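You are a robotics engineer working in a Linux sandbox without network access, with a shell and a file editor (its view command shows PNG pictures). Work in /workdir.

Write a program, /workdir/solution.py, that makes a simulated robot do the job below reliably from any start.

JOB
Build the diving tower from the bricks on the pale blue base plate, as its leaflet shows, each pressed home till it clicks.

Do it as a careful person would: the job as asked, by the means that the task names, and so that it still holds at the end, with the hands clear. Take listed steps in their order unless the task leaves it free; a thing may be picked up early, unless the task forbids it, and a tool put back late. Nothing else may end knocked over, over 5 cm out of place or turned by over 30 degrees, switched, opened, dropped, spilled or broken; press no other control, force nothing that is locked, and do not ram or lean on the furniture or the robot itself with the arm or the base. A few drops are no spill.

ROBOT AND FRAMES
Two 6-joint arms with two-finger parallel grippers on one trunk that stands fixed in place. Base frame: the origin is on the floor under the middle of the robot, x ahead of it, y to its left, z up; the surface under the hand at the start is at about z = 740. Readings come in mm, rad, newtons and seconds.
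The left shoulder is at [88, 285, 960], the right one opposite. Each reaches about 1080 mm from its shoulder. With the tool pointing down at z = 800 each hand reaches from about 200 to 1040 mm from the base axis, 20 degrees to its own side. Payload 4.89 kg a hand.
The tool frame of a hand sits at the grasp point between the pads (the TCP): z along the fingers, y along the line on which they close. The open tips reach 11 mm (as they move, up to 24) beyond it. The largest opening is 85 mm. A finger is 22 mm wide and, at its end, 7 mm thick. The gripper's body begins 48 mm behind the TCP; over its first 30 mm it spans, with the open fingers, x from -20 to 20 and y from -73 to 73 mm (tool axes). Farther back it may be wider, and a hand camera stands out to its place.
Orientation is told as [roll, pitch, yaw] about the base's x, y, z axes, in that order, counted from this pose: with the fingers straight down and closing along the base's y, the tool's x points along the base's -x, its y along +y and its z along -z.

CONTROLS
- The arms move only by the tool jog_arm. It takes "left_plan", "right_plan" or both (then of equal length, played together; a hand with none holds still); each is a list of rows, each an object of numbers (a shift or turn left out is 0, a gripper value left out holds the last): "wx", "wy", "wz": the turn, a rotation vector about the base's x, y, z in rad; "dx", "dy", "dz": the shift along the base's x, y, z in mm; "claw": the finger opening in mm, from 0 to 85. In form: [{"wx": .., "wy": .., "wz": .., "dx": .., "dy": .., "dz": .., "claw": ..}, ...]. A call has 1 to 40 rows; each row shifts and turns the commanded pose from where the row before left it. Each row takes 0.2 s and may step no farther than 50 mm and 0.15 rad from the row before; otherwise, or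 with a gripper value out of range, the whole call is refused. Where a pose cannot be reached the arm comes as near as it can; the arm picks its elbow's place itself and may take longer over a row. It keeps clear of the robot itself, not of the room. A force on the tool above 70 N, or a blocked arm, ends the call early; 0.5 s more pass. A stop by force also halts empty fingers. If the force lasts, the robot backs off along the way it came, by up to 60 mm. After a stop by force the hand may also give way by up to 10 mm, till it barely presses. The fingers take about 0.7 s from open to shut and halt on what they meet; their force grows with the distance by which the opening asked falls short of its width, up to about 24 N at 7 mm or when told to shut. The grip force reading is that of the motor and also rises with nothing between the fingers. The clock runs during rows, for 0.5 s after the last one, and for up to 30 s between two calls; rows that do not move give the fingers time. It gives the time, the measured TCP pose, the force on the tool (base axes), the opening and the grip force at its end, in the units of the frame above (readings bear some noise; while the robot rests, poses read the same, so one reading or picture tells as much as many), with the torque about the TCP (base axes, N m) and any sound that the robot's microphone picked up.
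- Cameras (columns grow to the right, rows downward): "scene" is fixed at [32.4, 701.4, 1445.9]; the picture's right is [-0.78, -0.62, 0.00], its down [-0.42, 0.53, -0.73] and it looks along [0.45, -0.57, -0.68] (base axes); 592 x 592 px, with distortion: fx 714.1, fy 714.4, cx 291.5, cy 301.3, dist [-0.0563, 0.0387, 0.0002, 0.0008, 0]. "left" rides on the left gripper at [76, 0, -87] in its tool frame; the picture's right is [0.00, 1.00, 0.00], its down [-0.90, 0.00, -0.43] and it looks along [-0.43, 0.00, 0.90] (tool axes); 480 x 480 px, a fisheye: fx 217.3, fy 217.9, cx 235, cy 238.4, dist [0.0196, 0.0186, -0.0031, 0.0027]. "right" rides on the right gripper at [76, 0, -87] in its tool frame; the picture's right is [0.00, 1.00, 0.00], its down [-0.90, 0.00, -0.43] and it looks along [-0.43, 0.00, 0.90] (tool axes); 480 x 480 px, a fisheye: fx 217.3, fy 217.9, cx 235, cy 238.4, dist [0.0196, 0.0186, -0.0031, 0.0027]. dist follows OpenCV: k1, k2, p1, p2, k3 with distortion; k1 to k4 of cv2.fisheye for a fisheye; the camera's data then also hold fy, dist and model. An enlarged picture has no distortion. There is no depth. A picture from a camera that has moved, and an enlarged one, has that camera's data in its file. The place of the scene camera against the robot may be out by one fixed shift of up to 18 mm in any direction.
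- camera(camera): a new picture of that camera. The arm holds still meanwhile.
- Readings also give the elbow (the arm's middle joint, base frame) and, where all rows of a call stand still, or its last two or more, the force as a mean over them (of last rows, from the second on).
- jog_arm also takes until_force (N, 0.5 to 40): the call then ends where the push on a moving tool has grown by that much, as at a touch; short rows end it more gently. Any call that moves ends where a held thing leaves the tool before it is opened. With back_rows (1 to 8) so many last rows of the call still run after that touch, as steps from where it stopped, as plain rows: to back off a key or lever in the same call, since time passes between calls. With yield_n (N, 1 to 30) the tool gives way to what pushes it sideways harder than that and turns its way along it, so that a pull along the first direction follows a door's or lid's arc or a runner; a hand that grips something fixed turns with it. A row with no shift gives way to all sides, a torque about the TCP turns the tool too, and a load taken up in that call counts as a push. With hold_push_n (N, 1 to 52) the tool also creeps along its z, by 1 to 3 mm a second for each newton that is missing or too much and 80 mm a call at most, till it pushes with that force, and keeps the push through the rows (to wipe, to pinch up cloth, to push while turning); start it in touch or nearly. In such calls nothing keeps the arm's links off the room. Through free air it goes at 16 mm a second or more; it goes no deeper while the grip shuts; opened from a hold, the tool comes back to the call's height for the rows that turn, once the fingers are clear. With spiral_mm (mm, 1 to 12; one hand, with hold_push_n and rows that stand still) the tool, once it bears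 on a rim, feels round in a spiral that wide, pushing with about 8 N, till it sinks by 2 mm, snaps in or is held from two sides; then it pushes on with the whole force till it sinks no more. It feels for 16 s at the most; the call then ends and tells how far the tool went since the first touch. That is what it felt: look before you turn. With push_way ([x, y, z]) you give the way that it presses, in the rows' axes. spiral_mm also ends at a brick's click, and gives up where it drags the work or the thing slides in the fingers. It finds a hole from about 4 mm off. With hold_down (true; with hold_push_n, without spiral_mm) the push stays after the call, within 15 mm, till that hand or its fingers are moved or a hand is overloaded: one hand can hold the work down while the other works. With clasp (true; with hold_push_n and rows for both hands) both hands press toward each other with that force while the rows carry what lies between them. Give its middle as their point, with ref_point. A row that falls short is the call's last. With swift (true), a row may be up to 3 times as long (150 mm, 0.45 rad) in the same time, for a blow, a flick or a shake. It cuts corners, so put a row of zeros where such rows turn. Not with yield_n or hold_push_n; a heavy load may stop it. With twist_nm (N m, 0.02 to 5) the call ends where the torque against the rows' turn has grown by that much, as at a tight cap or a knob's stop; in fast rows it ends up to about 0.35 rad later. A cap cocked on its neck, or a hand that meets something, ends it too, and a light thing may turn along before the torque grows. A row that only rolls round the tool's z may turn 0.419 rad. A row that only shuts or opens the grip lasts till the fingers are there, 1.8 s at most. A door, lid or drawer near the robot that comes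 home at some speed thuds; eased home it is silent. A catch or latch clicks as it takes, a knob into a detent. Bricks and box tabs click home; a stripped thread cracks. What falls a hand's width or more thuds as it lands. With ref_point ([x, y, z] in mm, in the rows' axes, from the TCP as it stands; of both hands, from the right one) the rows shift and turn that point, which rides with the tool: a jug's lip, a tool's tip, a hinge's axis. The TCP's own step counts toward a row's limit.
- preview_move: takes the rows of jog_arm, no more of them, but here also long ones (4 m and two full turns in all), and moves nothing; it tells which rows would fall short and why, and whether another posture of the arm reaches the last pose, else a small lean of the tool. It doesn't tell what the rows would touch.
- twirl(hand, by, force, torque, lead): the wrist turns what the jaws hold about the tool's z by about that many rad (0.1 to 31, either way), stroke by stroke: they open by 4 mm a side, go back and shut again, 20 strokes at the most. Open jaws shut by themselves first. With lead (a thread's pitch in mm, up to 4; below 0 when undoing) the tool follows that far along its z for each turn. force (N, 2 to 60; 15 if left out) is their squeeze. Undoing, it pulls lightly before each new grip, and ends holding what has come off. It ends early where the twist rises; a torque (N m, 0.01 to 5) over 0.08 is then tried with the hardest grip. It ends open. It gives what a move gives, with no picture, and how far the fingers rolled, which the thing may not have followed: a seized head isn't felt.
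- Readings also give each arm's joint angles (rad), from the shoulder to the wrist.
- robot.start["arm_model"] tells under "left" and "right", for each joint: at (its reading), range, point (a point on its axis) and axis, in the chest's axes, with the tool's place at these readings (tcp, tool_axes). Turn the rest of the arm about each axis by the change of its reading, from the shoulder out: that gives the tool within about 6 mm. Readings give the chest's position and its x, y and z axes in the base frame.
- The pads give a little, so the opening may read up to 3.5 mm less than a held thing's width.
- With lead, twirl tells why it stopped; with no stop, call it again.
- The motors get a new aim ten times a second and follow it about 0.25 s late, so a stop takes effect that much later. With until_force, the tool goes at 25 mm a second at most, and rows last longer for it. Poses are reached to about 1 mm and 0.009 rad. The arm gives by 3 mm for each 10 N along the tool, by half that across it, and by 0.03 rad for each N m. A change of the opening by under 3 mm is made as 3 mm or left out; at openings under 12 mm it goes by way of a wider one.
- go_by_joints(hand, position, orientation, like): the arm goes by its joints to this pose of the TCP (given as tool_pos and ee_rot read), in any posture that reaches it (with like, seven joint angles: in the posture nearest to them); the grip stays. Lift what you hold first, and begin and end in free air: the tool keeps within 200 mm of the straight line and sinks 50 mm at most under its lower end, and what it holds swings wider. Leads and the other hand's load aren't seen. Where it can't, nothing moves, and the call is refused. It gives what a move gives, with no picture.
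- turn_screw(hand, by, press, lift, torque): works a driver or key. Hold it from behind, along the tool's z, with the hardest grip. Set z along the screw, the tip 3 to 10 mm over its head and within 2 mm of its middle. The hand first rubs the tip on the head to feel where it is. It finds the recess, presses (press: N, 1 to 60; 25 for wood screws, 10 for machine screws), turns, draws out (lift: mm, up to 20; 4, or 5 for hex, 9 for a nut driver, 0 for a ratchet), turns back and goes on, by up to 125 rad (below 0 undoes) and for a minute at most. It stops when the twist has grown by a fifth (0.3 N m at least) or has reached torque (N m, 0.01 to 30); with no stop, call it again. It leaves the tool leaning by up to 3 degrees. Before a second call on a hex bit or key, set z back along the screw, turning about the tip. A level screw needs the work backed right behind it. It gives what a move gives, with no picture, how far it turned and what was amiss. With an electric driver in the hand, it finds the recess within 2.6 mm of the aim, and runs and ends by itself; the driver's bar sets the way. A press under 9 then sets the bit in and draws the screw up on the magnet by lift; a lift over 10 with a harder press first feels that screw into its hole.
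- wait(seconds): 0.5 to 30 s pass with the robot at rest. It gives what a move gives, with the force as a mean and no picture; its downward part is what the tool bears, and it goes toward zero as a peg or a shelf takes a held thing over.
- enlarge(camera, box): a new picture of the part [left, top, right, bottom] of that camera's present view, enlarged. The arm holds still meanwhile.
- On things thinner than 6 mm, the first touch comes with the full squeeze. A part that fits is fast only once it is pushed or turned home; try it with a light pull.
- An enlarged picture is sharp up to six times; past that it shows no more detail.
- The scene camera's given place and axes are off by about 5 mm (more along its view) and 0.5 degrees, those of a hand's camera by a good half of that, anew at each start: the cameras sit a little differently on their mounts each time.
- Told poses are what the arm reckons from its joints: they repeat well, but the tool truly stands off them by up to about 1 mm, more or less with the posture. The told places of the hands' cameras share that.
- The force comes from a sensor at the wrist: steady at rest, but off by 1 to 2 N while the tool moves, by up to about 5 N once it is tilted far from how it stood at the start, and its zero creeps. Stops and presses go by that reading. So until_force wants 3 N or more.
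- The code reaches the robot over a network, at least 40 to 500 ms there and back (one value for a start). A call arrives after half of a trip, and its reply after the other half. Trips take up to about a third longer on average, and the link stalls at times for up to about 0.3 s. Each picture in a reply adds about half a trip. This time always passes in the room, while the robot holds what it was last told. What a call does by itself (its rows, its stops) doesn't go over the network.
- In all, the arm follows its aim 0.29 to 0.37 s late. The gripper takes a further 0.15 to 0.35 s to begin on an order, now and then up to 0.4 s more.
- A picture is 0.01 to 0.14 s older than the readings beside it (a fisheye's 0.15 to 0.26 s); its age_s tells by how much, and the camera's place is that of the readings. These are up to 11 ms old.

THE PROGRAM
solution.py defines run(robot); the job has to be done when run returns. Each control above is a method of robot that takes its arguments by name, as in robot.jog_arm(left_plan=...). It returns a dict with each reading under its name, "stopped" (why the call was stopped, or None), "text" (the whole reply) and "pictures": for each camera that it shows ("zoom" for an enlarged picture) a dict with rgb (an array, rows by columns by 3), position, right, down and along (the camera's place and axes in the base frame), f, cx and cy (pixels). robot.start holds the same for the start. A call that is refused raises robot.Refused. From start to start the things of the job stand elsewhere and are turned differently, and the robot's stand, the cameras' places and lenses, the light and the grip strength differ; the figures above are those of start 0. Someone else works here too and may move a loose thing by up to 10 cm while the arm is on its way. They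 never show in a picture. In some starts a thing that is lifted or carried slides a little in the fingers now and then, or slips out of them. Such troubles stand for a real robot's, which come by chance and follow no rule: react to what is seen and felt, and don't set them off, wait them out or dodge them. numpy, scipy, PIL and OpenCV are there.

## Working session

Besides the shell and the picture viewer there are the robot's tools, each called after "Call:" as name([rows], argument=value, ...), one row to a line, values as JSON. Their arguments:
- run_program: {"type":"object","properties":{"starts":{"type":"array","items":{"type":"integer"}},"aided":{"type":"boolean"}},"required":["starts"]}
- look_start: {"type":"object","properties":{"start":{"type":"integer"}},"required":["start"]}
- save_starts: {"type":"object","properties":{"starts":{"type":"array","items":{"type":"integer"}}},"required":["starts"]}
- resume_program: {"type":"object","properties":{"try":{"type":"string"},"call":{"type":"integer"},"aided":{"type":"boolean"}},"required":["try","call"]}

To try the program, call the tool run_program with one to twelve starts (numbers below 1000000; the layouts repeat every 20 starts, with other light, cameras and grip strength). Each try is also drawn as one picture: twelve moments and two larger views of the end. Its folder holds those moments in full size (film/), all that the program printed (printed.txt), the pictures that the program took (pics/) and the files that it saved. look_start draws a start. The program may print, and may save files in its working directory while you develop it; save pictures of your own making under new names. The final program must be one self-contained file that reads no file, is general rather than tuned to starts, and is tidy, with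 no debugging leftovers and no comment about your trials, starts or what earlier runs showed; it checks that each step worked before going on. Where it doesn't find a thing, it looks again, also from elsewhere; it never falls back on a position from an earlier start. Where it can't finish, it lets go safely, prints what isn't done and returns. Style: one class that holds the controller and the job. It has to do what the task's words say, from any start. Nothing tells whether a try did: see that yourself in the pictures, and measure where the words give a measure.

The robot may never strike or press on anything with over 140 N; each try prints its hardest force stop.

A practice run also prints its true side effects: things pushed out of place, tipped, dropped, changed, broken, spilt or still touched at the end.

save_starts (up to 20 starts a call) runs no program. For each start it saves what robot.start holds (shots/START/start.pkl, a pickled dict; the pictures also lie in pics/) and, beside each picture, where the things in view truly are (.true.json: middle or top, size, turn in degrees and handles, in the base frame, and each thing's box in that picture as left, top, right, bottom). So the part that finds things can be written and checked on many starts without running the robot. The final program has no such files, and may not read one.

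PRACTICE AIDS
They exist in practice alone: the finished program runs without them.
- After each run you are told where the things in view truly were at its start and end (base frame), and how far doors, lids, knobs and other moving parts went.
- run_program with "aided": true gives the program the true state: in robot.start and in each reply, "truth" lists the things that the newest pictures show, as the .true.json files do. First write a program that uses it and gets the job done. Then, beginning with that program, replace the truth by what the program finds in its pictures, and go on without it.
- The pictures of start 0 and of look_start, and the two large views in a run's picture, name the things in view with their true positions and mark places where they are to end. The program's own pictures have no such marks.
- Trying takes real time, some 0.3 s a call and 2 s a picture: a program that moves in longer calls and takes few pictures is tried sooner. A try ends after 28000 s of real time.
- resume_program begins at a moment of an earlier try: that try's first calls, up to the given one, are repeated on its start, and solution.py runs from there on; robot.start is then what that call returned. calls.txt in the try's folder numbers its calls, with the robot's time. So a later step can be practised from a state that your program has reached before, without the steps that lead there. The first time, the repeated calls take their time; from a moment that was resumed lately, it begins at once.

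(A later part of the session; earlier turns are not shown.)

```bash
cd /workdir && sed -n 300,570p dev/part2.py; cat dev/dbg.py; cat dev/mk.sh
```

```text
        def cost(plate):
            self.plate, total = plate, 0.0
            for index, step in enumerate(STEPS):
                obstacles = self.obstacles(plate) + [(piece_model(STEPS[i][1]), plate @ seat(i)) for i in range(index)]
                for hand in SIDES:
                    options = [Record(grip=grip, cost=grip.cost) for grip in grips(step[1]) if grip.cost < 10]
                    best = cheapest(options, lambda option: getattr(
                        self.best_setting(hand, option.grip.pose, option.grip.width, index, obstacles), "cost", np.inf))
                    total += min(best.cost, 60) if best else 60
            return total

        self.plate = min((self.plate, self.plate @ spin(np.pi)), key=cost)

    def best_take(self, pieces, onward=True):
        """The best of all ways to pick up one of some pieces. One that leads on to the seat is much preferred."""
        def to_seat(option, obstacles):
            setting = self.best_setting(option.hand, option.grip.pose, option.grip.width, self.built, obstacles) if onward else None
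            return min(setting.cost, 80) if setting else 80 + 0.5 * norm(option.grip.pose[:2, 3])

        def surcharge(option):
            obstacles, costs = self.obstacles(option.pose, option.piece), {}
            for margin in (14, 9, 5):
                gripper = gripper_model(round(option.grip.width + margin))
                above = apply(option.pose, gripper.tips)[:, 2].min() - TABLE
                costs[margin] = crowding(clearance(gripper, option.pose, obstacles)) + 14 - margin + 3 * max(0, -above)
            option.opening = option.grip.width + min(costs, key=costs.get)
            return min(costs.values()) + to_seat(option, self.obstacles(self.plate, option.piece)) - to_seat(option, ())

        options = []
        for piece, hand in product(pieces, SIDES):
            for grip in grips(piece.shape):
                option = Record(piece=piece, hand=hand, grip=grip, pose=piece.pose @ grip.pose)
                failed = sum(20 for tried in self.setbacks if norm(tried[:3, 3] - option.pose[:3, 3]) < 10
                             and abs(tried[:3, 1] @ option.pose[:3, 1]) > 0.9)
                option.cost = grip.cost + self.strain(hand, option.pose) + 3 * (hand != self.hand) + failed
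                if np.isfinite(option.cost):
                    option.cost += to_seat(option, ()) + 0.6 * abs(wrap(heading(option.pose) - heading(self.pose(hand))))
                    options.append(option)
        return cheapest(options, surcharge)

    def plan(self):
        """What to pick up next: the step's piece, or else a neighbour that is in its way."""
        wanted = [piece for piece in self.loose if (piece.colour, piece.shape) == STEPS[self.built][:2]]
        if not wanted:
            raise RuntimeError("no {} {} is to be seen".format(*STEPS[self.built][:2]))
        on_plate = [piece for piece in self.loose if (abs(apply(inverse(self.plate), piece.pose[:3, 3])[:2]) < (90, 58)).all()]
        plan = next((self.best_take([piece], any(piece is other for other in wanted)) for piece in on_plate), None) or self.best_take(wanted)
        if plan is None:
            others = [piece for piece in self.loose if piece is not wanted[0]]
            plan = self.best_take(sorted(others, key=lambda piece: norm(piece.pose[:2, 3] - wanted[0].pose[:2, 3]))[:1], False)
        if plan is None:
            raise RuntimeError("the {} {} can't be gripped".format(*STEPS[self.built][:2]))
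        return plan

    # ---- handling

    def fetch(self):
        """Goes to the next piece and, if it still lies as the plan has it, picks it up."""
        if STEPS[self.built][:2] not in [(piece.colour, piece.shape) for piece in self.loose]:
            self.survey()
        first = self.plan()
        self.use(first.hand)
        self.travel(backed(first.pose, 65), first.opening)
        self.track(first.piece)
        for other in self.loose:
            if other is not first.piece and clearance(piece_model(first.piece.shape), first.piece.pose, [(piece_model(other.shape), other.pose)]) < 35:
                pose = self.measure(other, other.pose)
                other.pose = other.pose if pose is None else pose
        plan = self.plan()
        if plan.piece is first.piece and plan.hand == first.hand:
            self.travel(backed(plan.pose, 32), plan.opening)
            if self.track(plan.piece) < 4:
                self.take(plan.piece, plan.grip, plan.opening)

    def take(self, piece, grip, opening):
        goal = piece.pose @ grip.pose
        self.setbacks.append(goal)
        short = self.feel(backed(goal, 26), backed(goal, 5))
        short = short + 5 if short > 3 else self.feel(goal, pace=2.5)
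        if short > min(0.5 * piece_model(piece.shape).size[2], 7):
            self.move(backed(self.pose(), 40), pace=20)
            raise RuntimeError(f"the fingers met something beside the {piece.colour} {piece.shape}")
        self.set_opening(0)
        if abs(self.width() - grip.width) > 3.5:
            self.set_opening(opening)
            self.move(backed(self.pose(), 40), pace=20)
            raise RuntimeError(f"the fingers didn't close on the {piece.colour} {piece.shape}")
        self.setbacks.pop()
        self.loose = [other for other in self.loose if other is not piece]
        self.held = Record(colour=piece.colour, shape=piece.shape, pose=inverse(self.pose()) @ piece.pose, width=grip.width, doubts=0)
        self.move(lifted(self.pose(), 35), pace=15)
        self.track_held()

    def release(self):
        """Lets go, draws the hand back and gives the piece as it was left."""
        piece = Record(colour=self.held.colour, shape=self.held.shape, pose=self.pose() @ self.held.pose)
        self.held = None
        self.set_opening(self.width() + 5)
        self.move(backed(self.pose(), 12), lifted(backed(self.pose(), 12), 28), pace=14)
        return piece

    def put_aside(self):
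        """Lays the held piece on a free spot near the base plate, within easy reach of both arms."""
        model, options = piece_model(self.held.shape), []
        for dx, dy, turn in product(range(-90, 91, 45), range(-240, 241, 40), np.arange(8) * np.pi / 4):
            place = frame((self.plate[0, 3] + dx, self.plate[1, 3] + dy, self.plate[2, 3]), (0, 0, turn))
            pose = place @ inverse(self.held.pose)
            both = sum(min(self.strain(hand, frame(place[:3, 3])), 40) for hand in SIDES)
            options.append(Record(place=place, pose=pose, cost=self.strain(self.hand, pose) + both + max(0, abs(dy) - 130) / 10))
        obstacles = self.obstacles(self.plate) + [(piece_model("base plate"), self.plate)]
        spot = cheapest(options, lambda option: crowding(self.gap(option.pose, self.width() + 14, obstacles) - 12))
        if spot is None:
            raise RuntimeError("there is no free spot to lay a piece on")
        self.travel(lifted(spot.pose, 35))
        self.feel(lifted(spot.pose, 4))
        self.feel(lifted(spot.pose, -9), pace=2)
        self.note(self.release())

    def press(self, forces):
        """From a touch, pushes down harder and harder till it clicks, and takes the load off. Tells how far it sank."""
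        touch = self.pose()[2, 3]
        for force in forces:
            if self.clicked or self.load() > 28 and touch - self.pose()[2, 3] < 0.7:
                break
            if self.jog([{"dz": -float(np.clip((force - self.load()) / STIFFNESS + 1, 1, 12)) / 3}] * 3 + [{"dz": 0.0}]):
                break
        for _ in range(4):
            if self.load() > 5:
                self.jog([{"dz": (self.load() - 2) / STIFFNESS / 2.4}] * 2)
        return touch - self.pose()[2, 3]

    def line_up(self, over_seat):
        """Brings the held piece to just over its seat, as exactly as the arm's smallest steps allow."""
        corners = piece_model(self.held.shape).corners * (1, 1, 0)
        for number in range(7):
            self.track_held()
            self.track_tower((self.held.shape, self.pose() @ self.held.pose))
            hand, goal = self.pose(), over_seat(8)
            errors = (apply(goal @ self.held.pose, corners) - apply(hand @ self.held.pose, corners))[:, :2]
            turn = turn_between(hand, goal)
            if norm(errors).max() < 0.5 + 0.06 * number and norm(turn) < 0.02:
                return
            turn[abs(turn) < 0.007] = 0
            middle = apply(hand @ self.held.pose, (0, 0, 0))
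            shift = np.r_[errors.mean(0) * (0.7 if norm(errors.mean(0)) < 1.5 else 1), goal[2, 3] - hand[2, 3]]
            self.move(frame(middle + shift, turn) @ frame(-middle) @ hand, pace=10)

    def place(self):
        """Brings the held piece over its seat and presses it on."""
        index, obstacles = self.built, self.obstacles(self.plate)
        setting = self.best_setting(self.hand, inverse(self.held.pose), self.width(), index, obstacles)
        if setting is None or (self.held.colour, self.held.shape) != STEPS[index][:2] or self.held.doubts > 1:
            self.put_aside()
            return

        def over_seat(height):
            return lifted(self.plate @ seat(index) @ setting.turn @ inverse(self.held.pose), height)

        height = next((h for h in range(25, 130, 10) if self.gap(over_seat(h), self.width(), obstacles) > 12), 130)
        self.travel(over_seat(height))
        self.track_held()
        self.track_tower((self.held.shape, self.pose() @ self.held.pose), thorough=True)
        if norm(over_seat(height)[:3, 3] - self.pose()[:3, 3]) > 10:
            return
        if self.feel(over_seat(height), over_seat(8), pace=10) > 3:
            self.held.doubts += 1
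            self.move(lifted(self.pose(), 20), pace=15)
            raise RuntimeError("the hand met something on its way to the seat")
        tips = apply(over_seat(0), gripper_model(round(self.width())).tips).reshape(-1, 3)
        on_studs = tips[:, 2].min() < self.plate[2, 3] + PLATE + STUD + 0.5
        off_centre = norm(apply(inverse(self.plate @ seat(index)), tips.mean(0))[:2] - bearing_point(index)[:2]) > 12
        for tries_left in range(3, -1, -1):
            self.line_up(over_seat)
            self.clicked = False
            self.feel(lifted(self.pose(), -9), pace=2)
            sank = self.press((12,) if on_studs else (16,) if off_centre else (24, 36, 48))
            if self.clicked or on_studs or sank > 0.9 or not tries_left:
                break
            self.move(lifted(self.pose(), 6), pace=6)
        self.offered = self.release()

    def press_from_above(self):
        """Presses the step's piece home with the shut fingertips."""
        index, options = self.built, []
        model = piece_model(STEPS[index][1])
        top = np.r_[model.studs[0, 0] if STEPS[index][1] == "slope" else bearing_point(index)[0], 0, model.studs[0, 2] + tip_reach(0)]
        for hand, quarter in product(SIDES, range(4)):
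            pose = self.plate @ seat(index) @ frame(top) @ spin(quarter * np.pi / 2)
            turn = abs(wrap(heading(pose) - heading(self.pose(hand))))
            options.append(Record(hand=hand, pose=pose, cost=self.strain(hand, pose) + 20 * (hand != self.hand) + turn))
        obstacles = self.obstacles(self.plate)
        best = cheapest(options, lambda option: crowding(clearance(gripper_model(0), option.pose, obstacles)))
        if best is None:
            raise RuntimeError("the seat is out of reach from above")
        self.use(best.hand)
        self.travel(lifted(best.pose, 25), 0)
        self.feel(lifted(best.pose, 7))
        self.feel(lifted(best.pose, -2), pace=2.5)
        self.press((24, 36, 48, 58))
        self.move(lifted(self.pose(), 15), pace=15)
        self.travel(lifted(best.pose, 45), 40)

    def misfit(self, piece):
        """How far a piece that was set on is seen to lie aside of its seat, and how far it stands proud."""
        model = piece_model(piece.shape)
        pose = self.measure(piece, piece.pose)
        if pose is None:
            self.travel(self.in_range(lifted(self.pose(), 50)), 60)
            pose = self.measure(piece, piece.pose)
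        if pose is None:
            self.offered, self.lost_at = None, piece.pose[:3, 3]
            raise RuntimeError(f"the {piece.colour} {piece.shape} isn't on its seat")
        piece.pose = pose
        self.track_tower((piece.shape, pose))
        home = min((self.plate @ seat(self.built) @ turn for turn in symmetries(piece.shape)), key=lambda other: apart(model, other, pose))
        return apart(model, home, pose, axes=2), (apply(pose, model.centre) - apply(home, model.centre))[2]

    def check_seat(self):
        """Sees whether the piece that was set on sits home; if not, presses it again or takes it for a loose one."""
        piece = self.offered
        aside, proud = self.misfit(piece)
        for _ in range(2):
            if aside < 2.5 and not (self.clicked and proud < 2):
                self.press_from_above()
                aside, proud = self.misfit(piece)
                if proud > 2.5:
                    break
        self.offered = None
        if aside < 2.5 and proud < (2 if self.clicked else 0.5):
            print("Step {}: the {} {} is home.".format(self.built + 2, *STEPS[self.built][:2]))
            self.built += 1
        else:
            self.loose.append(piece)

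    # ---- the job


    def advance(self):
        if self.plate is None:
            self.search_plate()
            self.survey()
            self.choose_end()
        elif self.lost_at is not None:
            place, self.lost_at = self.lost_at, None
            self.search_near(place)
            self.survey()
        elif self.offered:
            self.check_seat()
        elif self.held:
            self.place()
        else:
            self.fetch()

    def build(self):
        rounds, built = 0, 0
        while self.built < len(STEPS) and rounds < 22:
            try:
                self.advance()
            except (RuntimeError, self.robot.Refused) as trouble:
                print(f"Trying anew: {trouble}.")
            rounds, built = (rounds + 1, built) if built == self.built else (0, self.built)
        for hand in (self.hand, *SIDES):
            self.park(hand)
        left = ", ".join("{} {}".format(*step[:2]) for step in STEPS[self.built:])
        print(f"Not done; still to be set on: {left}." if left else "The diving tower is built.")


def run(robot):
    TowerBuilder(robot).build()


# ======== development logging (not part of the final file)
import time as _time, pickle as _pickle
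np.set_printoptions(precision=1, suppress=True, linewidth=200)
_D = Record(n=0, views=[], t0=_time.time(), truth=None, last=None)
def _p(pose): return f"{pose[:3,3]} h{np.degrees(heading(pose)):.1f} t{np.degrees(tilt_of(pose)):.1f}"
_jog = TowerBuilder.jog
def _jog2(self, rows, **o):
    r = _jog(self, rows, **o); R = self.readings
    print(f"   jog {R['time']:.0f} {self.hand[0]} n{len(rows)} {'uf' if list(o)==['until_force'] else o or ''} {_p(self.pose())} F{np.array(R[self.hand+'_wrist_force'])} w{R[self.hand+'_width']}", ('TOUCH' if 'as much as was asked' in str(r) else 'STOP '+str(r)) if r else '', 'HEARD '+str(R.pop('heard')) if R.get('heard') else '')
    return r
TowerBuilder.jog = _jog2
_look = TowerBuilder.look
def _look2(self, c, r):
    v = _look(self, c, r); _D.n += 1; v.n = _D.n; _D.last = v
    return v
TowerBuilder.look = _look2
_mv = make_view
def make_view(picture, camera, blockers=()):
    v = _mv(picture, camera, blockers)
    with open('views.pkl', 'ab') as f:
        _pickle.dump(dict(n=_D.n + 1, pic={k: x for k, x in picture.items() if k != 'rgb'}, camera=camera, blockers=blockers), f)
    return v
def _wrap(name, show):
    f = getattr(TowerBuilder, name)
    def g(self, *a, **k):
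        t = _time.process_time(); r = f(self, *a, **k)
        s = show(self, r, *a, **k)
        if s: print(f" {name} #{_D.n} ({_time.process_time()-t:.1f}s): {s}")
        return r
    setattr(TowerBuilder, name, g)
_bf = best_fit
def best_fit(view, model, guesses, **o):
    r = _bf(view, model, guesses, **o); view.best = r.score; return r
_fit = fit
def fit(view, model, pose, **o):
    r = _fit(view, model, pose, **o); view.top = max(getattr(view, 'top', 0), r.score); return r
_wrap('calibrate', lambda s, r: f"{s.hand} {s.mount[s.hand][:3,3]} {s.mount_score[s.hand]:.2f}")
_wrap('note', lambda s, r, p: f"{p.colour} {p.shape} {_p(p.pose)} {getattr(p,'score',0):.2f}")
_wrap('search_plate', lambda s, r: f"{_p(s.plate)} {_D.last.top:.2f}")
_wrap('choose_end', lambda s, r: _p(s.plate))
_wrap('survey', lambda s, r: f"missing {dict(s.missing())} loose {len(s.loose)}")
_wrap('measure', lambda s, r, p, pose: f"{p.colour} {p.shape} {_D.last.top:.2f} " + ('NONE ' + _p(pose) if r is None else f"{_p(r)} moved {apart(piece_model(p.shape), r, pose):.2f}"))
_wrap('track_held', lambda s, r: f"{_p(s.held.pose)}")
def _tt(s, r, cover=None, thorough=False):
    e = ''
    if cover and s.built < len(STEPS):
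        m = piece_model(cover[0]); home = min((s.plate @ seat(s.built) @ t for t in symmetries(cover[0])), key=lambda o: apart(m, o, cover[1])); d = inverse(home) @ cover[1]
        e = f" OFF {d[0,3]:.2f} {d[1,3]:.2f} {d[2,3]:.2f} rot {np.degrees(turn_between(np.eye(4), d))} apart {apart(m, home, cover[1], 2):.2f}"
    return f"{_D.last.top:.2f} {_p(s.plate)}{e}"
_wrap('track_tower', _tt)
_wrap('plan', lambda s, r: f"{r.piece.colour} {r.piece.shape} {r.hand} grip {_p(r.grip.pose)} open {r.opening} cost {r.cost:.1f}")
for _n in ('put_aside', 'press_from_above', 'search_near'): _wrap(_n, lambda s, r, *a: 'done')
_wrap('build', lambda s, r: f"real {_time.time()-_D.t0:.0f} sim {s.readings['time']}")

_press0 = TowerBuilder.press
def _press1(self, forces):
    e = 'top'
    if self.held:
        m = piece_model(self.held.shape); pose = self.pose() @ self.held.pose
        home = min((self.plate @ seat(self.built) @ t for t in symmetries(self.held.shape)), key=lambda o: apart(m, o, pose)); d = inverse(home) @ pose
        e = f"{d[0,3]:.2f} {d[1,3]:.2f} {d[2,3]:.2f} " + ' '.join(f'{v:.2f}' for v in np.degrees(turn_between(np.eye(4), d))) + f" tip {-self.held.pose[2,3]-tip_reach(self.width()):.1f}"
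    r = _press0(self, forces)
    print(f"  PRESS {self.built+2} {e} sank {r:.1f} click {self.clicked}")
    return r
TowerBuilder.press = _press1
_upd = TowerBuilder.search_near
def _sn(self, place):
    for k in range(1):
        t = self.robot.camera(camera='scene').get('truth', [])
        print('  TRUTH', [(x['name'].replace('two-by-', '')[:14], x['centre'], x['yaw'], x['tilt']) for x in t if 'two-by' in x['name'] and norm(np.array(x['centre'][:2]) - place[:2]) < 160], 'lost at', place)
    return _upd(self, place)
TowerBuilder.search_near = _sn
#!/bin/bash
cd /workdir/dev; cat part1.py part2.py > sol.py
if [ "$1" = final ]; then cp sol.py ../solution.py; else cat sol.py dbg.py $1 > ../solution.py; fi
python3 -c "import ast;ast.parse(open('/workdir/solution.py').read())"; wc -l ../solution.py
```

```bash
cd /workdir && grep -h PRESS runs/012_start2[2-9]/printed.txt runs/012_start3?/printed.txt | awk '{print}' | sort -s -n -k2,2 | cut -c1-90
```

```text
  PRESS 2 -0.27 0.01 3.55 0.16 0.13 -0.36 tip 8.0 sank 3.4 click True
  PRESS 2 -0.07 -0.31 3.63 0.09 0.10 0.30 tip 8.2 sank 3.5 click True
  PRESS 2 -0.15 -0.25 3.58 -0.09 -0.15 -0.01 tip 11.1 sank 3.1 click True
  PRESS 2 -0.00 0.09 3.78 0.02 -0.34 -0.27 tip 8.3 sank 3.1 click True
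  PRESS 2 0.22 0.44 3.47 -0.28 0.18 0.04 tip 8.1 sank 3.4 click True
  PRESS 2 -0.29 -0.03 3.78 0.29 -0.21 0.17 tip 6.8 sank 4.8 click True
  PRESS 2 0.35 -0.06 3.33 0.10 -0.07 0.03 tip 7.7 sank 3.4 click True
  PRESS 2 -0.21 -0.14 3.71 0.15 0.16 0.25 tip 7.9 sank 5.7 click True
  PRESS 2 0.19 -0.54 3.43 -0.25 -0.04 0.14 tip 8.2 sank 3.4 click True
  PRESS 2 0.32 -0.00 3.66 -0.05 -0.11 0.03 tip 7.8 sank 3.5 click True
  PRESS 3 0.21 0.20 3.23 0.09 -0.07 0.13 tip 7.7 sank 3.2 click True
  PRESS 3 -0.03 0.06 3.07 -0.33 -0.11 0.15 tip 7.5 sank 3.5 click True
  PRESS 3 0.55 0.34 3.10 -0.12 0.08 0.21 tip 7.7 sank 3.9 click True
  PRESS 3 0.45 0.42 3.09 0.23 -0.09 -0.15 tip 8.4 sank 3.5 click True
  PRESS 3 0.35 0.09 3.47 -0.10 0.09 0.01 tip 8.1 sank 3.7 click True
  PRESS 3 0.15 -0.11 2.87 -0.24 -0.23 -0.05 tip 8.2 sank 6.6 click True
  PRESS 3 0.70 0.13 3.27 -0.00 0.03 -0.09 tip 8.4 sank 4.9 click True
  PRESS 3 0.63 -0.12 2.98 -0.15 -0.07 0.15 tip 8.4 sank 5.7 click True
  PRESS 3 -0.10 -0.28 2.86 -0.19 -0.02 0.24 tip 7.7 sank 3.6 click True
  PRESS 3 -0.30 0.06 3.37 0.36 -0.24 0.11 tip 8.1 sank 3.7 click True
  PRESS 4 -0.01 -0.14 3.58 -0.39 0.27 0.31 tip 7.9 sank 3.5 click True
  PRESS 4 -0.07 -0.39 3.22 -0.17 -0.09 -0.08 tip 11.0 sank 3.7 click True
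  PRESS 4 -0.25 -0.11 3.24 -0.45 0.16 -0.16 tip 7.7 sank 3.5 click True
  PRESS 4 -0.65 -0.09 3.57 0.05 0.25 -0.28 tip 8.7 sank 3.4 click True
  PRESS 4 -0.01 0.72 2.85 0.36 0.13 -0.24 tip 7.8 sank 5.7 click True
  PRESS 4 0.29 -0.26 3.60 0.08 0.06 -0.17 tip 7.6 sank 4.6 click True
  PRESS 4 0.26 -0.37 3.66 -0.19 0.14 0.05 tip 8.0 sank 3.3 click True
  PRESS 4 0.57 -0.46 4.30 -0.25 0.31 -0.15 tip 8.3 sank 15.1 click False
  PRESS 4 top sank 0.0 click False
  PRESS 4 0.05 0.25 3.43 -0.02 -0.27 0.13 tip 8.1 sank 5.8 click True
  PRESS 4 0.39 0.63 3.16 0.16 0.27 -0.10 tip 8.4 sank 3.6 click True
  PRESS 4 0.08 0.74 3.22 -0.07 0.33 0.13 tip 8.7 sank 3.6 click True
  PRESS 5 0.29 0.07 3.42 0.16 -0.24 -0.02 tip 2.5 sank 3.6 click True
  PRESS 5 0.10 -0.08 3.21 0.28 0.05 0.05 tip 2.1 sank 5.6 click True
  PRESS 5 0.00 0.08 3.33 0.27 0.30 -0.17 tip 1.6 sank 4.8 click True
  PRESS 5 0.20 -0.23 2.45 -0.39 -0.17 0.04 tip 2.9 sank 3.4 click True
  PRESS 5 0.14 0.02 2.50 0.03 -0.08 0.07 tip 1.8 sank 6.3 click True
  PRESS 5 0.27 -0.43 3.02 -0.07 0.12 -0.18 tip 2.2 sank 6.3 click True
  PRESS 5 0.26 0.02 3.32 0.10 0.23 -0.06 tip 1.8 sank 3.8 click True
  PRESS 5 0.66 -0.12 2.87 -0.07 -0.32 -0.04 tip 2.8 sank 16.5 click False
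  PRESS 5 top sank 1.4 click True
  PRESS 5 0.12 -0.12 3.07 -0.01 0.06 0.10 tip 2.2 sank 3.3 click True
  PRESS 5 0.07 -0.32 3.62 -0.21 -0.15 -0.20 tip 1.6 sank 5.2 click True
  PRESS 6 0.03 -0.08 2.47 0.00 -0.16 0.03 tip 3.7 sank 2.9 click True
  PRESS 6 0.14 0.76 3.35 -0.14 0.22 0.57 tip 4.4 sank 3.2 click True
  PRESS 6 0.10 0.58 3.27 0.51 -0.58 0.02 tip 4.2 sank 2.9 click True
  PRESS 6 -0.14 -0.15 2.98 -0.34 0.35 -0.37 tip 9.4 sank 2.7 click True
  PRESS 6 0.27 0.19 2.63 0.11 -0.11 -0.08 tip 5.0 sank 2.9 click True
  PRESS 6 0.34 -0.02 2.58 -0.27 0.17 0.27 tip 5.6 sank 3.2 click True
  PRESS 6 0.24 -0.10 2.83 -0.40 -0.51 -0.00 tip 4.2 sank 2.9 click True
  PRESS 6 0.11 0.46 2.49 -0.19 -0.11 -0.08 tip 4.8 sank 3.3 click True
  PRESS 6 0.30 -0.31 2.96 -0.19 0.11 0.36 tip 4.1 sank 3.2 click True
  PRESS 7 0.00 -0.03 3.53 -0.31 -0.35 -0.11 tip 8.2 sank 6.0 click True
  PRESS 7 0.01 0.27 3.45 -0.05 -0.06 -0.15 tip 7.9 sank 3.1 click True
  PRESS 7 0.38 0.05 3.24 -0.18 0.10 0.12 tip 12.2 sank 3.3 click True
  PRESS 7 0.16 -0.24 3.33 -0.33 0.36 -0.13 tip 8.5 sank 3.5 click True
  PRESS 7 -0.09 -0.23 2.82 -0.18 -0.16 -0.13 tip 8.8 sank 4.0 click True
  PRESS 7 0.45 -0.10 3.40 0.11 0.16 -0.00 tip 9.2 sank 6.5 click True
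  PRESS 7 0.08 0.20 2.94 0.32 -0.22 -0.05 tip 11.2 sank 6.3 click True
  PRESS 7 0.11 -0.16 3.27 0.26 0.10 0.03 tip 7.8 sank 4.4 click True
  PRESS 7 -0.24 0.06 2.80 -0.08 0.14 -0.16 tip 8.3 sank 4.7 click True
  PRESS 8 -0.11 -0.20 3.36 -0.23 0.01 0.08 tip 1.1 sank 0.7 click False
  PRESS 8 -0.33 0.34 -0.97 -0.15 0.79 -0.02 tip 0.8 sank 0.3 click False
  PRESS 8 -0.30 0.29 -0.98 -0.01 1.08 -0.05 tip 0.8 sank 0.3 click False
  PRESS 8 -1.40 -0.06 -7.34 -0.26 1.09 -0.10 tip 0.8 sank 6.6 click False
  PRESS 8 0.03 -0.41 2.99 0.19 -0.17 -0.08 tip 2.3 sank 0.5 click False
  PRESS 8 -0.45 0.24 -2.77 0.02 -0.48 -0.05 tip 2.3 sank 0.1 click False
  PRESS 8 -0.05 0.27 -2.41 -0.07 -0.50 -0.13 tip 2.1 sank 0.1 click False
  PRESS 8 -0.12 0.45 -1.54 -0.14 -0.60 -0.14 tip 2.0 sank 0.1 click False
  PRESS 8 top sank 2.9 click True
  PRESS 8 0.30 0.34 3.45 -0.22 0.15 -0.17 tip 2.4 sank 0.4 click False
  PRESS 8 0.49 0.28 -1.79 -0.52 -0.26 -0.01 tip 2.3 sank 0.1 click False
  PRESS 8 -0.10 -0.17 -1.43 -0.55 -0.13 0.06 tip 2.3 sank 0.2 click False
  PRESS 8 0.71 0.07 -1.12 -0.50 -0.48 0.03 tip 2.4 sank 0.1 click False
  PRESS 8 top sank 3.0 click True
  PRESS 8 -0.15 -0.14 3.20 -0.02 -0.39 -0.01 tip 1.4 sank 0.3 click False
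  PRESS 8 -0.07 -0.34 -1.84 0.21 -0.27 0.06 tip 1.5 sank 0.2 click False
  PRESS 8 -0.18 -0.12 -0.85 0.24 -0.09 0.05 tip 1.5 sank 0.2 click False
  PRESS 8 0.10 0.53 -0.99 0.10 0.00 -0.09 tip 1.5 sank 0.2 click False
  PRESS 8 top sank 2.9 click True
  PRESS 8 0.30 -0.01 2.99 -0.11 -0.05 -0.11 tip 1.5 sank 0.7 click False
  PRESS 8 0.01 -0.08 -2.33 -0.25 -1.08 -0.13 tip 1.0 sank 1.2 click False
  PRESS 8 top sank 2.5 click True
  PRESS 8 0.14 -0.31 3.46 -0.07 0.09 0.09 tip 1.4 sank 1.0 click False
  PRESS 8 top sank 3.2 click True
  PRESS 8 -0.49 -0.25 2.60 0.01 -0.03 -0.04 tip 5.3 sank 1.9 click False
  PRESS 8 top sank 2.9 click True
  PRESS 9 0.44 0.06 2.87 0.06 -0.00 0.01 tip 2.7 sank 0.3 click False
  PRESS 9 top sank 3.0 click True
  PRESS 9 0.47 0.30 3.65 -0.12 0.12 0.03 tip 2.6 sank 0.2 click False
  PRESS 9 top sank 3.1 click True
  PRESS 9 -0.02 0.36 3.23 0.16 0.06 0.20 tip 2.1 sank 0.0 click False
  PRESS 9 top sank 3.0 click True
  PRESS 9 0.34 0.14 3.14 0.06 -0.11 -0.12 tip 3.8 sank 0.4 click False
  PRESS 9 top sank 2.9 click True
  PRESS 9 -0.22 -0.13 3.15 0.29 0.09 0.07 tip 2.4 sank 0.2 click False
  PRESS 9 top sank 3.0 click True
  PRESS 9 0.08 0.25 3.10 -0.02 0.14 0.14 tip 1.8 sank 0.2 click False
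  PRESS 9 top sank 3.6 click True
  PRESS 10 0.20 -0.46 3.16 -0.45 -0.26 -0.01 tip 8.6 sank 2.9 click True
  PRESS 10 -0.13 0.01 4.00 -0.01 -0.24 -0.03 tip 8.7 sank 4.4 click True
  PRESS 10 0.40 0.27 2.91 0.34 0.38 0.11 tip 7.6 sank 3.2 click True
  PRESS 10 -0.22 -0.22 3.20 -0.29 0.26 0.18 tip 8.4 sank 3.5 click True
  PRESS 10 -0.37 -0.00 3.86 -0.26 -0.22 -0.26 tip 8.2 sank 4.3 click True
  PRESS 10 0.28 -0.33 3.59 -0.09 -0.08 0.05 tip 8.5 sank 3.6 click True
  PRESS 11 -0.05 0.19 3.33 -0.07 -0.69 -0.12 tip 4.7 sank 3.2 click True
  PRESS 11 -0.52 0.77 3.90 0.34 -0.26 -0.28 tip 5.5 sank 0.3 click False
  PRESS 11 0.43 0.33 2.99 0.09 0.01 0.21 tip 4.7 sank 3.4 click True
  PRESS 11 0.20 -0.33 2.12 -0.61 -0.67 -0.30 tip 9.9 sank 3.0 click True
  PRESS 11 0.21 -0.49 2.84 -0.01 -0.06 0.06 tip 6.4 sank 3.2 click True
  PRESS 11 -0.34 0.15 2.93 0.53 -0.27 0.20 tip 4.7 sank 3.1 click True
  PRESS 11 -0.32 -0.78 3.55 0.09 -0.22 -0.09 tip 7.9 sank 14.6 click False
  PRESS 11 top sank 0.0 click False
  PRESS 11 top sank 0.0 click False
```

```bash
cd /workdir && ls runs/012_start22 | head; ls runs/012_start22/film; for s in 22 23 24 25 26 27 28 29 30 31; do echo "== $s"; grep -E "Trying anew|Not done|is built" runs/012_start$s/printed.txt | uniq -c | head -12; done
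```

```text
calls.txt
film
film.png
pics
printed.txt
solution.py
views.pkl
00_0s.png
01_48s.png
02_98s.png
03_163s.png
04_257s.png
05_396s.png
06_547s.png
07_713s.png
08_885s.png
09_1089s.png
10_1346s.png
11_1611s.png
== 22
     20 Trying anew: the base plate isn't to be seen.
      1 Not done; still to be set on: yellow 2x6 plate, orange 2x3 plate, green 2x2 brick, green slope.
== 23
      1 The diving tower is built.
== 24
      1 Trying anew: the white 2x4 brick isn't where it was last seen.
      1 The diving tower is built.
== 25
      1 Trying anew: the fingers met something beside the red 2x4 brick.
      2 Trying anew: the fingers met something beside the green slope.
      1 The diving tower is built.
== 26
      1 The diving tower is built.
== 27
      1 The diving tower is built.
== 28
     22 Trying anew: the left arm fell short of a pose.
      1 Not done; still to be set on: yellow 2x6 plate, orange 2x3 plate, green 2x2 brick, green slope.
== 29
      1 Trying anew: the orange 2x3 plate isn't where it was last seen.
      1 The diving tower is built.
== 30
      1 Trying anew: the red slope slipped out of the fingers.
     19 Trying anew: no red slope is to be seen.
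      1 Not done; still to be set on: red slope, red 2x4 brick, yellow 2x6 plate, orange 2x3 plate, green 2x2 brick, green slope.
== 31
      1 Trying anew: the base plate wasn't where it was last seen.
      1 Trying anew: the red slope slipped out of the fingers.
      2 Trying anew: the yellow 2x6 plate slipped out of the fingers.
     16 Trying anew: no yellow 2x6 plate is to be seen.
      1 Not done; still to be set on: yellow 2x6 plate, orange 2x3 plate, green 2x2 brick, green slope.
```

```bash
cd /workdir && awk '/Step 7/{f=1} f{print} /Step 8/{exit}' runs/012_start23/printed.txt | cut -c1-170 | tail -n +8 | head -120
```

```text
   jog 296 l n2  [341.  208.6 802.6] h-72.4 t0.7 F[0.  0.  0.6] w45.6  
 measure #101 (0.0s): yellow 2x6 plate 0.84 [340.4 208.1 746.3] h107.5 t0.6 moved 0.29
   jog 298 l n8 uf [340.8 208.6 776.2] h-72.9 t0.6 F[ 0.  -0.2  0.5] w45.6  
   jog 300 l n3 uf [341.1 208.7 771.6] h-72.4 t0.6 F[ 0.2 -0.1  0.5] w45.6  
   jog 302 l n1  [341.1 208.7 771.7] h-72.4 t0.6 F[ 0.3 -0.1  0.2] w31.7  
   jog 304 l n4  [340.6 208.9 807.1] h-72.4 t0.6 F[-0.3  0.1 -0.1] w31.7  
 measure #102 (0.0s): yellow 2x6 plate 0.74 [340.5 208.3 781.5] h107.5 t1.1 moved 0.83
 track_held #102 (0.0s): [  0.3  -0.1 -25.6] h179.9 t0.5
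   jog 305 l n2  [340.6 208.8 814.6] h-72.4 t0.6 F[-0.4 -0.4 -0.2] w31.7  
   jog 312 l n28  [520.9  89.3 893.9] h89.5 t0.9 F[-0.6 -0.2  0.2] w31.7  
   jog 314 l n4  [521.9  91.3 832.7] h90.0 t0.9 F[-0.7 -0.2 -0.2] w31.7  
 measure #103 (0.0s): yellow 2x6 plate 0.72 [521.9  90.8 807.5] h-90.0 t1.0 moved 1.05
 track_held #103 (0.0s): [ -0.1  -0.  -25.2] h-180.0 t0.3
 track_tower #104 (0.3s): 0.73 [489.4 123.  746.6] h89.6 t0.4 OFF -0.44 0.43 35.66 rot [-0.1 -1.3  0.5] apart 1.16
   jog 317 l n5 uf [521.1  90.3 805.4] h89.5 t0.9 F[-0.5 -0.3  0.7] w31.7  
 measure #105 (0.0s): yellow 2x6 plate 0.72 [521.1  90.8 780.1] h-90.5 t1.1 moved 0.45
 track_held #105 (0.0s): [  0.1  -0.1 -25.3] h-180.0 t0.1
 track_tower #106 (0.1s): 0.68 [489.7 122.9 746.7] h89.6 t0.4 OFF -0.36 -0.43 8.02 rot [-0.   0.7 -0. ] apart 0.55
   jog 319 l n2  [521.1  90.3 805.7] h89.4 t0.2 F[-0.1 -0.2  0.4] w31.7  
 measure #107 (0.0s): yellow 2x6 plate 0.73 [521.1  90.5 780.2] h-90.6 t0.2 moved 0.36
 track_held #107 (0.0s): [  0.3  -0.1 -25.5] h-180.0 t0.3
 track_tower #108 (0.1s): 0.69 [489.7 122.8 747. ] h89.5 t0.4 OFF -0.17 -0.38 7.88 rot [ 0.1 -0.2 -0.1] apart 0.46
   jog 321 l n6 uf [521.   90.1 800.8] h89.4 t0.1 F[-0.2 -0.2  0.4] w31.7 TOUCH 
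   jog 323 l n4  [521.1  90.2 800.3] h89.4 t0.3 F[-3.9  2.1 15.2] w31.7  
   jog 324 l n2  [521.2  90.2 800.3] h89.4 t0.3 F[-1.9  1.1  5.9] w31.7  
   jog 325 l n2  [521.2  90.2 800.3] h89.4 t0.3 F[-0.9  1.2  3.3] w31.7  
  PRESS 8 0.03 -0.41 2.99 0.19 -0.17 -0.08 tip 2.3 sank 0.5 click False
   jog 327 l n3  [521.1  90.1 805.5] h89.4 t0.2 F[-0.5 -0.7 -1.1] w31.7  
 measure #109 (0.0s): yellow 2x6 plate 0.74 [521.1  90.3 779.9] h-90.6 t0.1 moved 0.06
 track_held #109 (0.0s): [  0.3  -0.  -25.6] h-180.0 t0.3
 track_tower #110 (0.5s): 0.69 [489.3 122.5 752.1] h89.5 t0.5 OFF -0.34 0.14 2.53 rot [ 0.  -0.4 -0. ] apart 0.42
   jog 330 l n6 uf [521.2  90.3 800.2] h89.4 t0.3 F[-1.   0.4  1.2] w31.7 TOUCH 
   jog 332 l n4  [521.2  90.4 800.1] h89.4 t0.3 F[-4.2  2.2 14.9] w31.7  
   jog 333 l n2  [521.2  90.3 800.1] h89.4 t0.3 F[-2.8  1.3  8. ] w31.7  
   jog 334 l n2  [521.2  90.3 800.1] h89.4 t0.3 F[-1.3  1.5  3.2] w31.7  
  PRESS 8 -0.45 0.24 -2.77 0.02 -0.48 -0.05 tip 2.3 sank 0.1 click False
   jog 336 l n3  [521.   90.2 805.3] h89.4 t0.2 F[-0.6  0.1 -0.9] w31.7  
 measure #111 (0.0s): yellow 2x6 plate 0.73 [521.   90.2 779.9] h-90.6 t0.1 moved 0.40
 track_held #111 (0.0s): [  0.1  -0.  -25.4] h-180.0 t0.1
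 track_tower #112 (0.1s): 0.70 [489.1 122.6 751.9] h89.5 t0.4 OFF -0.08 0.17 2.69 rot [-0.1 -0.5 -0.1] apart 0.32
   jog 338 l n6 uf [521.1  90.2 800.2] h89.4 t0.2 F[-1.3  0.1  0.5] w31.7 TOUCH 
   jog 340 l n4  [521.1  90.2 800.1] h89.4 t0.3 F[-4.4  2.1 15.1] w31.7  
   jog 341 l n2  [521.2  90.2 800.1] h89.4 t0.3 F[-2.3  1.1  5.3] w31.7  
   jog 342 l n2  [521.2  90.2 800.1] h89.4 t0.3 F[-1.4  0.7  3.1] w31.7  
  PRESS 8 -0.05 0.27 -2.41 -0.07 -0.50 -0.13 tip 2.1 sank 0.1 click False
   jog 344 l n3  [521.   90.2 804.4] h89.4 t0.2 F[-0.2  0.2 -1.1] w31.7  
 measure #113 (0.0s): yellow 2x6 plate 0.73 [521.   90.2 779.1] h-90.6 t0.3 moved 0.16
 track_held #113 (0.0s): [  0.1  -0.  -25.3] h-180.0 t0.2
 track_tower #114 (0.1s): 0.70 [489.1 122.6 751.1] h89.5 t0.4 OFF -0.05 0.15 2.66 rot [-0.1 -0.6 -0.1] apart 0.31
   jog 346 l n6 uf [521.3  90.3 800.2] h89.4 t0.2 F[-0.7  0.5  0.6] w31.7 TOUCH 
   jog 348 l n4  [521.3  90.3 800.1] h89.4 t0.3 F[-3.9  2.3 14.4] w31.7  
   jog 349 l n2  [521.3  90.3 800. ] h89.4 t0.3 F[-1.7  1.   6.9] w31.7  
   jog 350 l n2  [521.3  90.2 800.1] h89.4 t0.3 F[-0.6  0.3  2.1] w31.7  
  PRESS 8 -0.12 0.45 -1.54 -0.14 -0.60 -0.14 tip 2.0 sank 0.1 click False
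   jog 352 l n1  [521.3  90.2 800.1] h89.4 t0.3 F[ 0.  -0.1  0.1] w36.7  
   jog 354 l n5  [521.   90.1 838.4] h89.4 t0.3 F[-0.5 -0.4  0.2] w36.7  
 measure #115 (0.0s): yellow 2x6 plate 0.78 [521.3  90.3 774.6] h-90.6 t0.5 moved 0.39
 track_tower #116 (0.1s): 0.71 [489.3 122.7 746.6] h89.5 t0.4 OFF -0.06 0.13 2.68 rot [ 0.  -0.8 -0.1] apart 0.27
   jog 356 l n2  [520.9  90.1 850.1] h89.4 t0.3 F[-0.3 -0.2  0.2] w36.7  
   jog 358 l n2  [521.4  74.3 843.8] h89.4 t0.6 F[0.  0.1 0.4] w0.0  
   jog 359 l n2  [521.6  74.3 831. ] h89.4 t0.3 F[-0.6 -0.2  0.6] w0.0  
   jog 361 l n5 uf [520.4  73.8 813.1] h89.9 t0.5 F[-0.6 -0.3  0.1] w0.0  
   jog 362 l n5 uf [521.6  73.6 809.2] h89.4 t0.5 F[-0.8  0.   1. ] w0.0 TOUCH 
   jog 364 l n4  [522.3  73.3 806.6] h89.4 t0.3 F[-2.4  1.5 16. ] w0.0  
   jog 366 l n4  [521.8  73.3 806. ] h89.5 t0.3 F[-6.9  3.8 32.5] w0.0  HEARD click
   jog 367 l n2  [521.9  73.3 806.2] h89.5 t0.3 F[-0.7  0.7 12.2] w0.0  
   jog 368 l n2  [521.9  73.3 806.2] h89.5 t0.2 F[0.7 0.1 6.8] w0.0  
   jog 369 l n2  [521.5  73.4 806.3] h89.5 t0.4 F[-0.5  0.1  2.9] w0.0  
  PRESS 8 top sank 2.9 click True
   jog 371 l n3  [521.3  73.4 819.8] h89.4 t0.5 F[-0.5 -0.4  0.2] w0.0  
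   jog 372 l n2  [521.4  73.6 844.4] h89.4 t0.5 F[-0.5 -0.3 -0.3] w0.0  
   jog 373 l n2  [521.4  74.5 875.4] h89.4 t0.4 F[ 0.1 -0.3  0.1] w40.1  
   jog 374 l n2  [521.   73.3 850.8] h90.0 t0.3 F[-0.4 -0.5 -0.2] w40.1  
 press_from_above #116 (0.1s): done
 measure #117 (0.0s): yellow 2x6 plate 0.82 [521.3  90.3 772.4] h-90.5 t0.6 moved 3.00
 track_tower #118 (0.1s): 0.70 [489.1 122.8 746.7] h89.7 t0.5 OFF 0.10 0.22 0.48 rot [-0.1  0.1 -0.2] apart 0.45
Step 8: the yellow 2x6 plate is home.
```

```bash
cd /workdir && for s in 30 31; do echo "=== $s"; grep -n -B14 -A6 "red slope slipped" runs/012_start$s/printed.txt | cut -c1-260; done
```

```text
=== 30
201- plan #89 (0.0s): red slope left grip [ 0.   0.  27.8] h0.0 t0.0 open 45.5 cost 3.9
202-   jog 269 l n23  [611.  298.7 834.3] h68.3 t10.4 F[-0.3 -0.9  0.2] w45.6  
203- measure #90 (0.0s): red slope 0.92 [610.9 280.2 744. ] h67.9 t10.7 moved 2.90
204- plan #90 (0.0s): red slope left grip [ 0.   0.  27.8] h0.0 t0.0 open 45.5 cost 2.3
205-   jog 271 l n2  [610.6 291.3 815.3] h67.7 t10.8 F[ 0.4 -0.5  0.5] w45.6  
206-   jog 273 l n2  [611.1 291.2 802.9] h67.7 t10.8 F[-0.2 -0.5  0.3] w45.6  
207- measure #91 (0.0s): red slope 0.91 [610.9 280.4 744.5] h67.8 t10.5 moved 0.60
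208-   jog 276 l n8 uf [611.2 286.3 776.4] h67.8 t10.4 F[-0.1 -0.6  0.3] w45.6  
209-   jog 278 l n3 uf [610.4 285.5 772.1] h67.8 t10.4 F[-0.2 -0.6  0.5] w45.6  
210-   jog 280 l n1  [610.4 285.6 772.1] h68.2 t10.3 F[ 0.4 -1.   0.4] w31.6  
211-   jog 282 l n4  [610.3 285.5 806.8] h68.2 t10.3 F[ 0.  -0.6 -0.4] w31.6  
212- measure #92 (0.0s): red slope 0.72 [610.1 280.5 779. ] h68.4 t10.5 moved 0.92
213- track_held #92 (0.0s): [ -0.    0.2 -28.3] h0.2 t0.2
214-   jog 284 l n2  [610.3 285.5 815. ] h68.2 t10.3 F[ 0.  -0.9 -0.3] w31.6  
215:Trying anew: the red slope slipped out of the fingers.
216-  TRUTH [('red two sloped', [553.0, 170.0, 762.0], -168.0, 90), ('orange three b', [711.0, 125.0, 749.0], -127.0, 7)] lost at [577.4 134.2 836.8]
217-   jog 292 l n5  [577.1 134.1 980.1] h-0.2 t0.2 F[-0.3  0.  -0.3] w85.2  
218- search_near #97 (0.3s): done
219-   jog 297 l n3  [ 576.8  100.7 1000.1] h0.2 t0.2 F[-0.4  0.1  0.1] w85.2  
220- calibrate #97 (0.0s): left [-78.4   0.8  86.3] 0.87
221- note #101 (0.0s): orange 2x3 plate [710.5 125.9 744. ] h52.5 t6.8 0.86
=== 31
173-   jog 229 r n18  [ 478.9 -419.5 1299.8] h0.2 t0.2 F[-0.6  0.3  0.4] w85.2  
174-   jog 233 l n16  [621.9 193.6 831.3] h52.8 t0.4 F[0.  0.3 0.6] w36.5  
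175- measure #83 (0.0s): red slope 0.88 [621.2 191.4 741. ] h-127.2 t0.0 moved 3.00
176- plan #83 (0.1s): red slope left grip [ 0.   0.  27.8] h180.0 t0.0 open 36.5 cost 14.6
177-   jog 234 l n2  [621.9 191.2 815.5] h52.8 t0.4 F[0.4 0.3 0.7] w36.5  
178-   jog 236 l n2  [621.  191.1 800.7] h52.8 t0.1 F[-0.2 -0.2  0.5] w36.5  
179- measure #84 (0.0s): red slope 0.90 [621.  191.4 741. ] h-127.0 t0.3 moved 0.22
180-   jog 239 l n8 uf [621.2 192.5 774.1] h53.3 t0.4 F[-0.2 -0.3  0.6] w36.5  
181-   jog 240 l n4 uf [621.1 191.3 768.6] h52.8 t0.1 F[0.4 0.  0.7] w36.5  
182-   jog 242 l n1  [621.1 191.3 768.7] h52.8 t0.1 F[0.5 0.1 0.9] w31.7  
183-   jog 243 l n4  [621.1 191.3 802.9] h52.8 t0.1 F[ 0.  -0.7 -0.1] w31.7  
184- measure #85 (0.0s): red slope 0.80 [621.6 191.7 774.7] h-126.7 t0.2 moved 0.96
185- track_held #85 (0.0s): [  0.6  -0.3 -28.2] h-179.4 t0.3
186-   jog 245 l n2  [621.2 191.5 815.4] h52.8 t0.1 F[ 0.1 -0.3 -0.6] w31.7  
187:Trying anew: the red slope slipped out of the fingers.
188-  TRUTH [('white four bri', [431.0, -1.0, 764.0], -74.0, 0), ('white four bri', [432.0, -1.0, 803.0], -74.0, 0), ('red two sloped', [500.0, 82.0, 758.0], 155.0, 0), ('red four brick', [432.0, -1.0, 783.0], -74.0, 0), ('yellow six bui', [436.0, -16.0, 815.0
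189-   jog 253 l n7  [474.4  58.5 980.2] h0.1 t0.2 F[ 0.3 -0.2  0.3] w85.2  
190- note #87 (0.0s): red slope [500.4  80.9 746.6] h155.0 t0.2 0.89
191- search_near #87 (0.5s): done
192- survey #87 (0.0s): missing {} loose 6
193- plan #87 (0.0s): red slope left grip [ 0.   0.  27.8] h180.0 t0.0 open 45.5 cost 2.5
```

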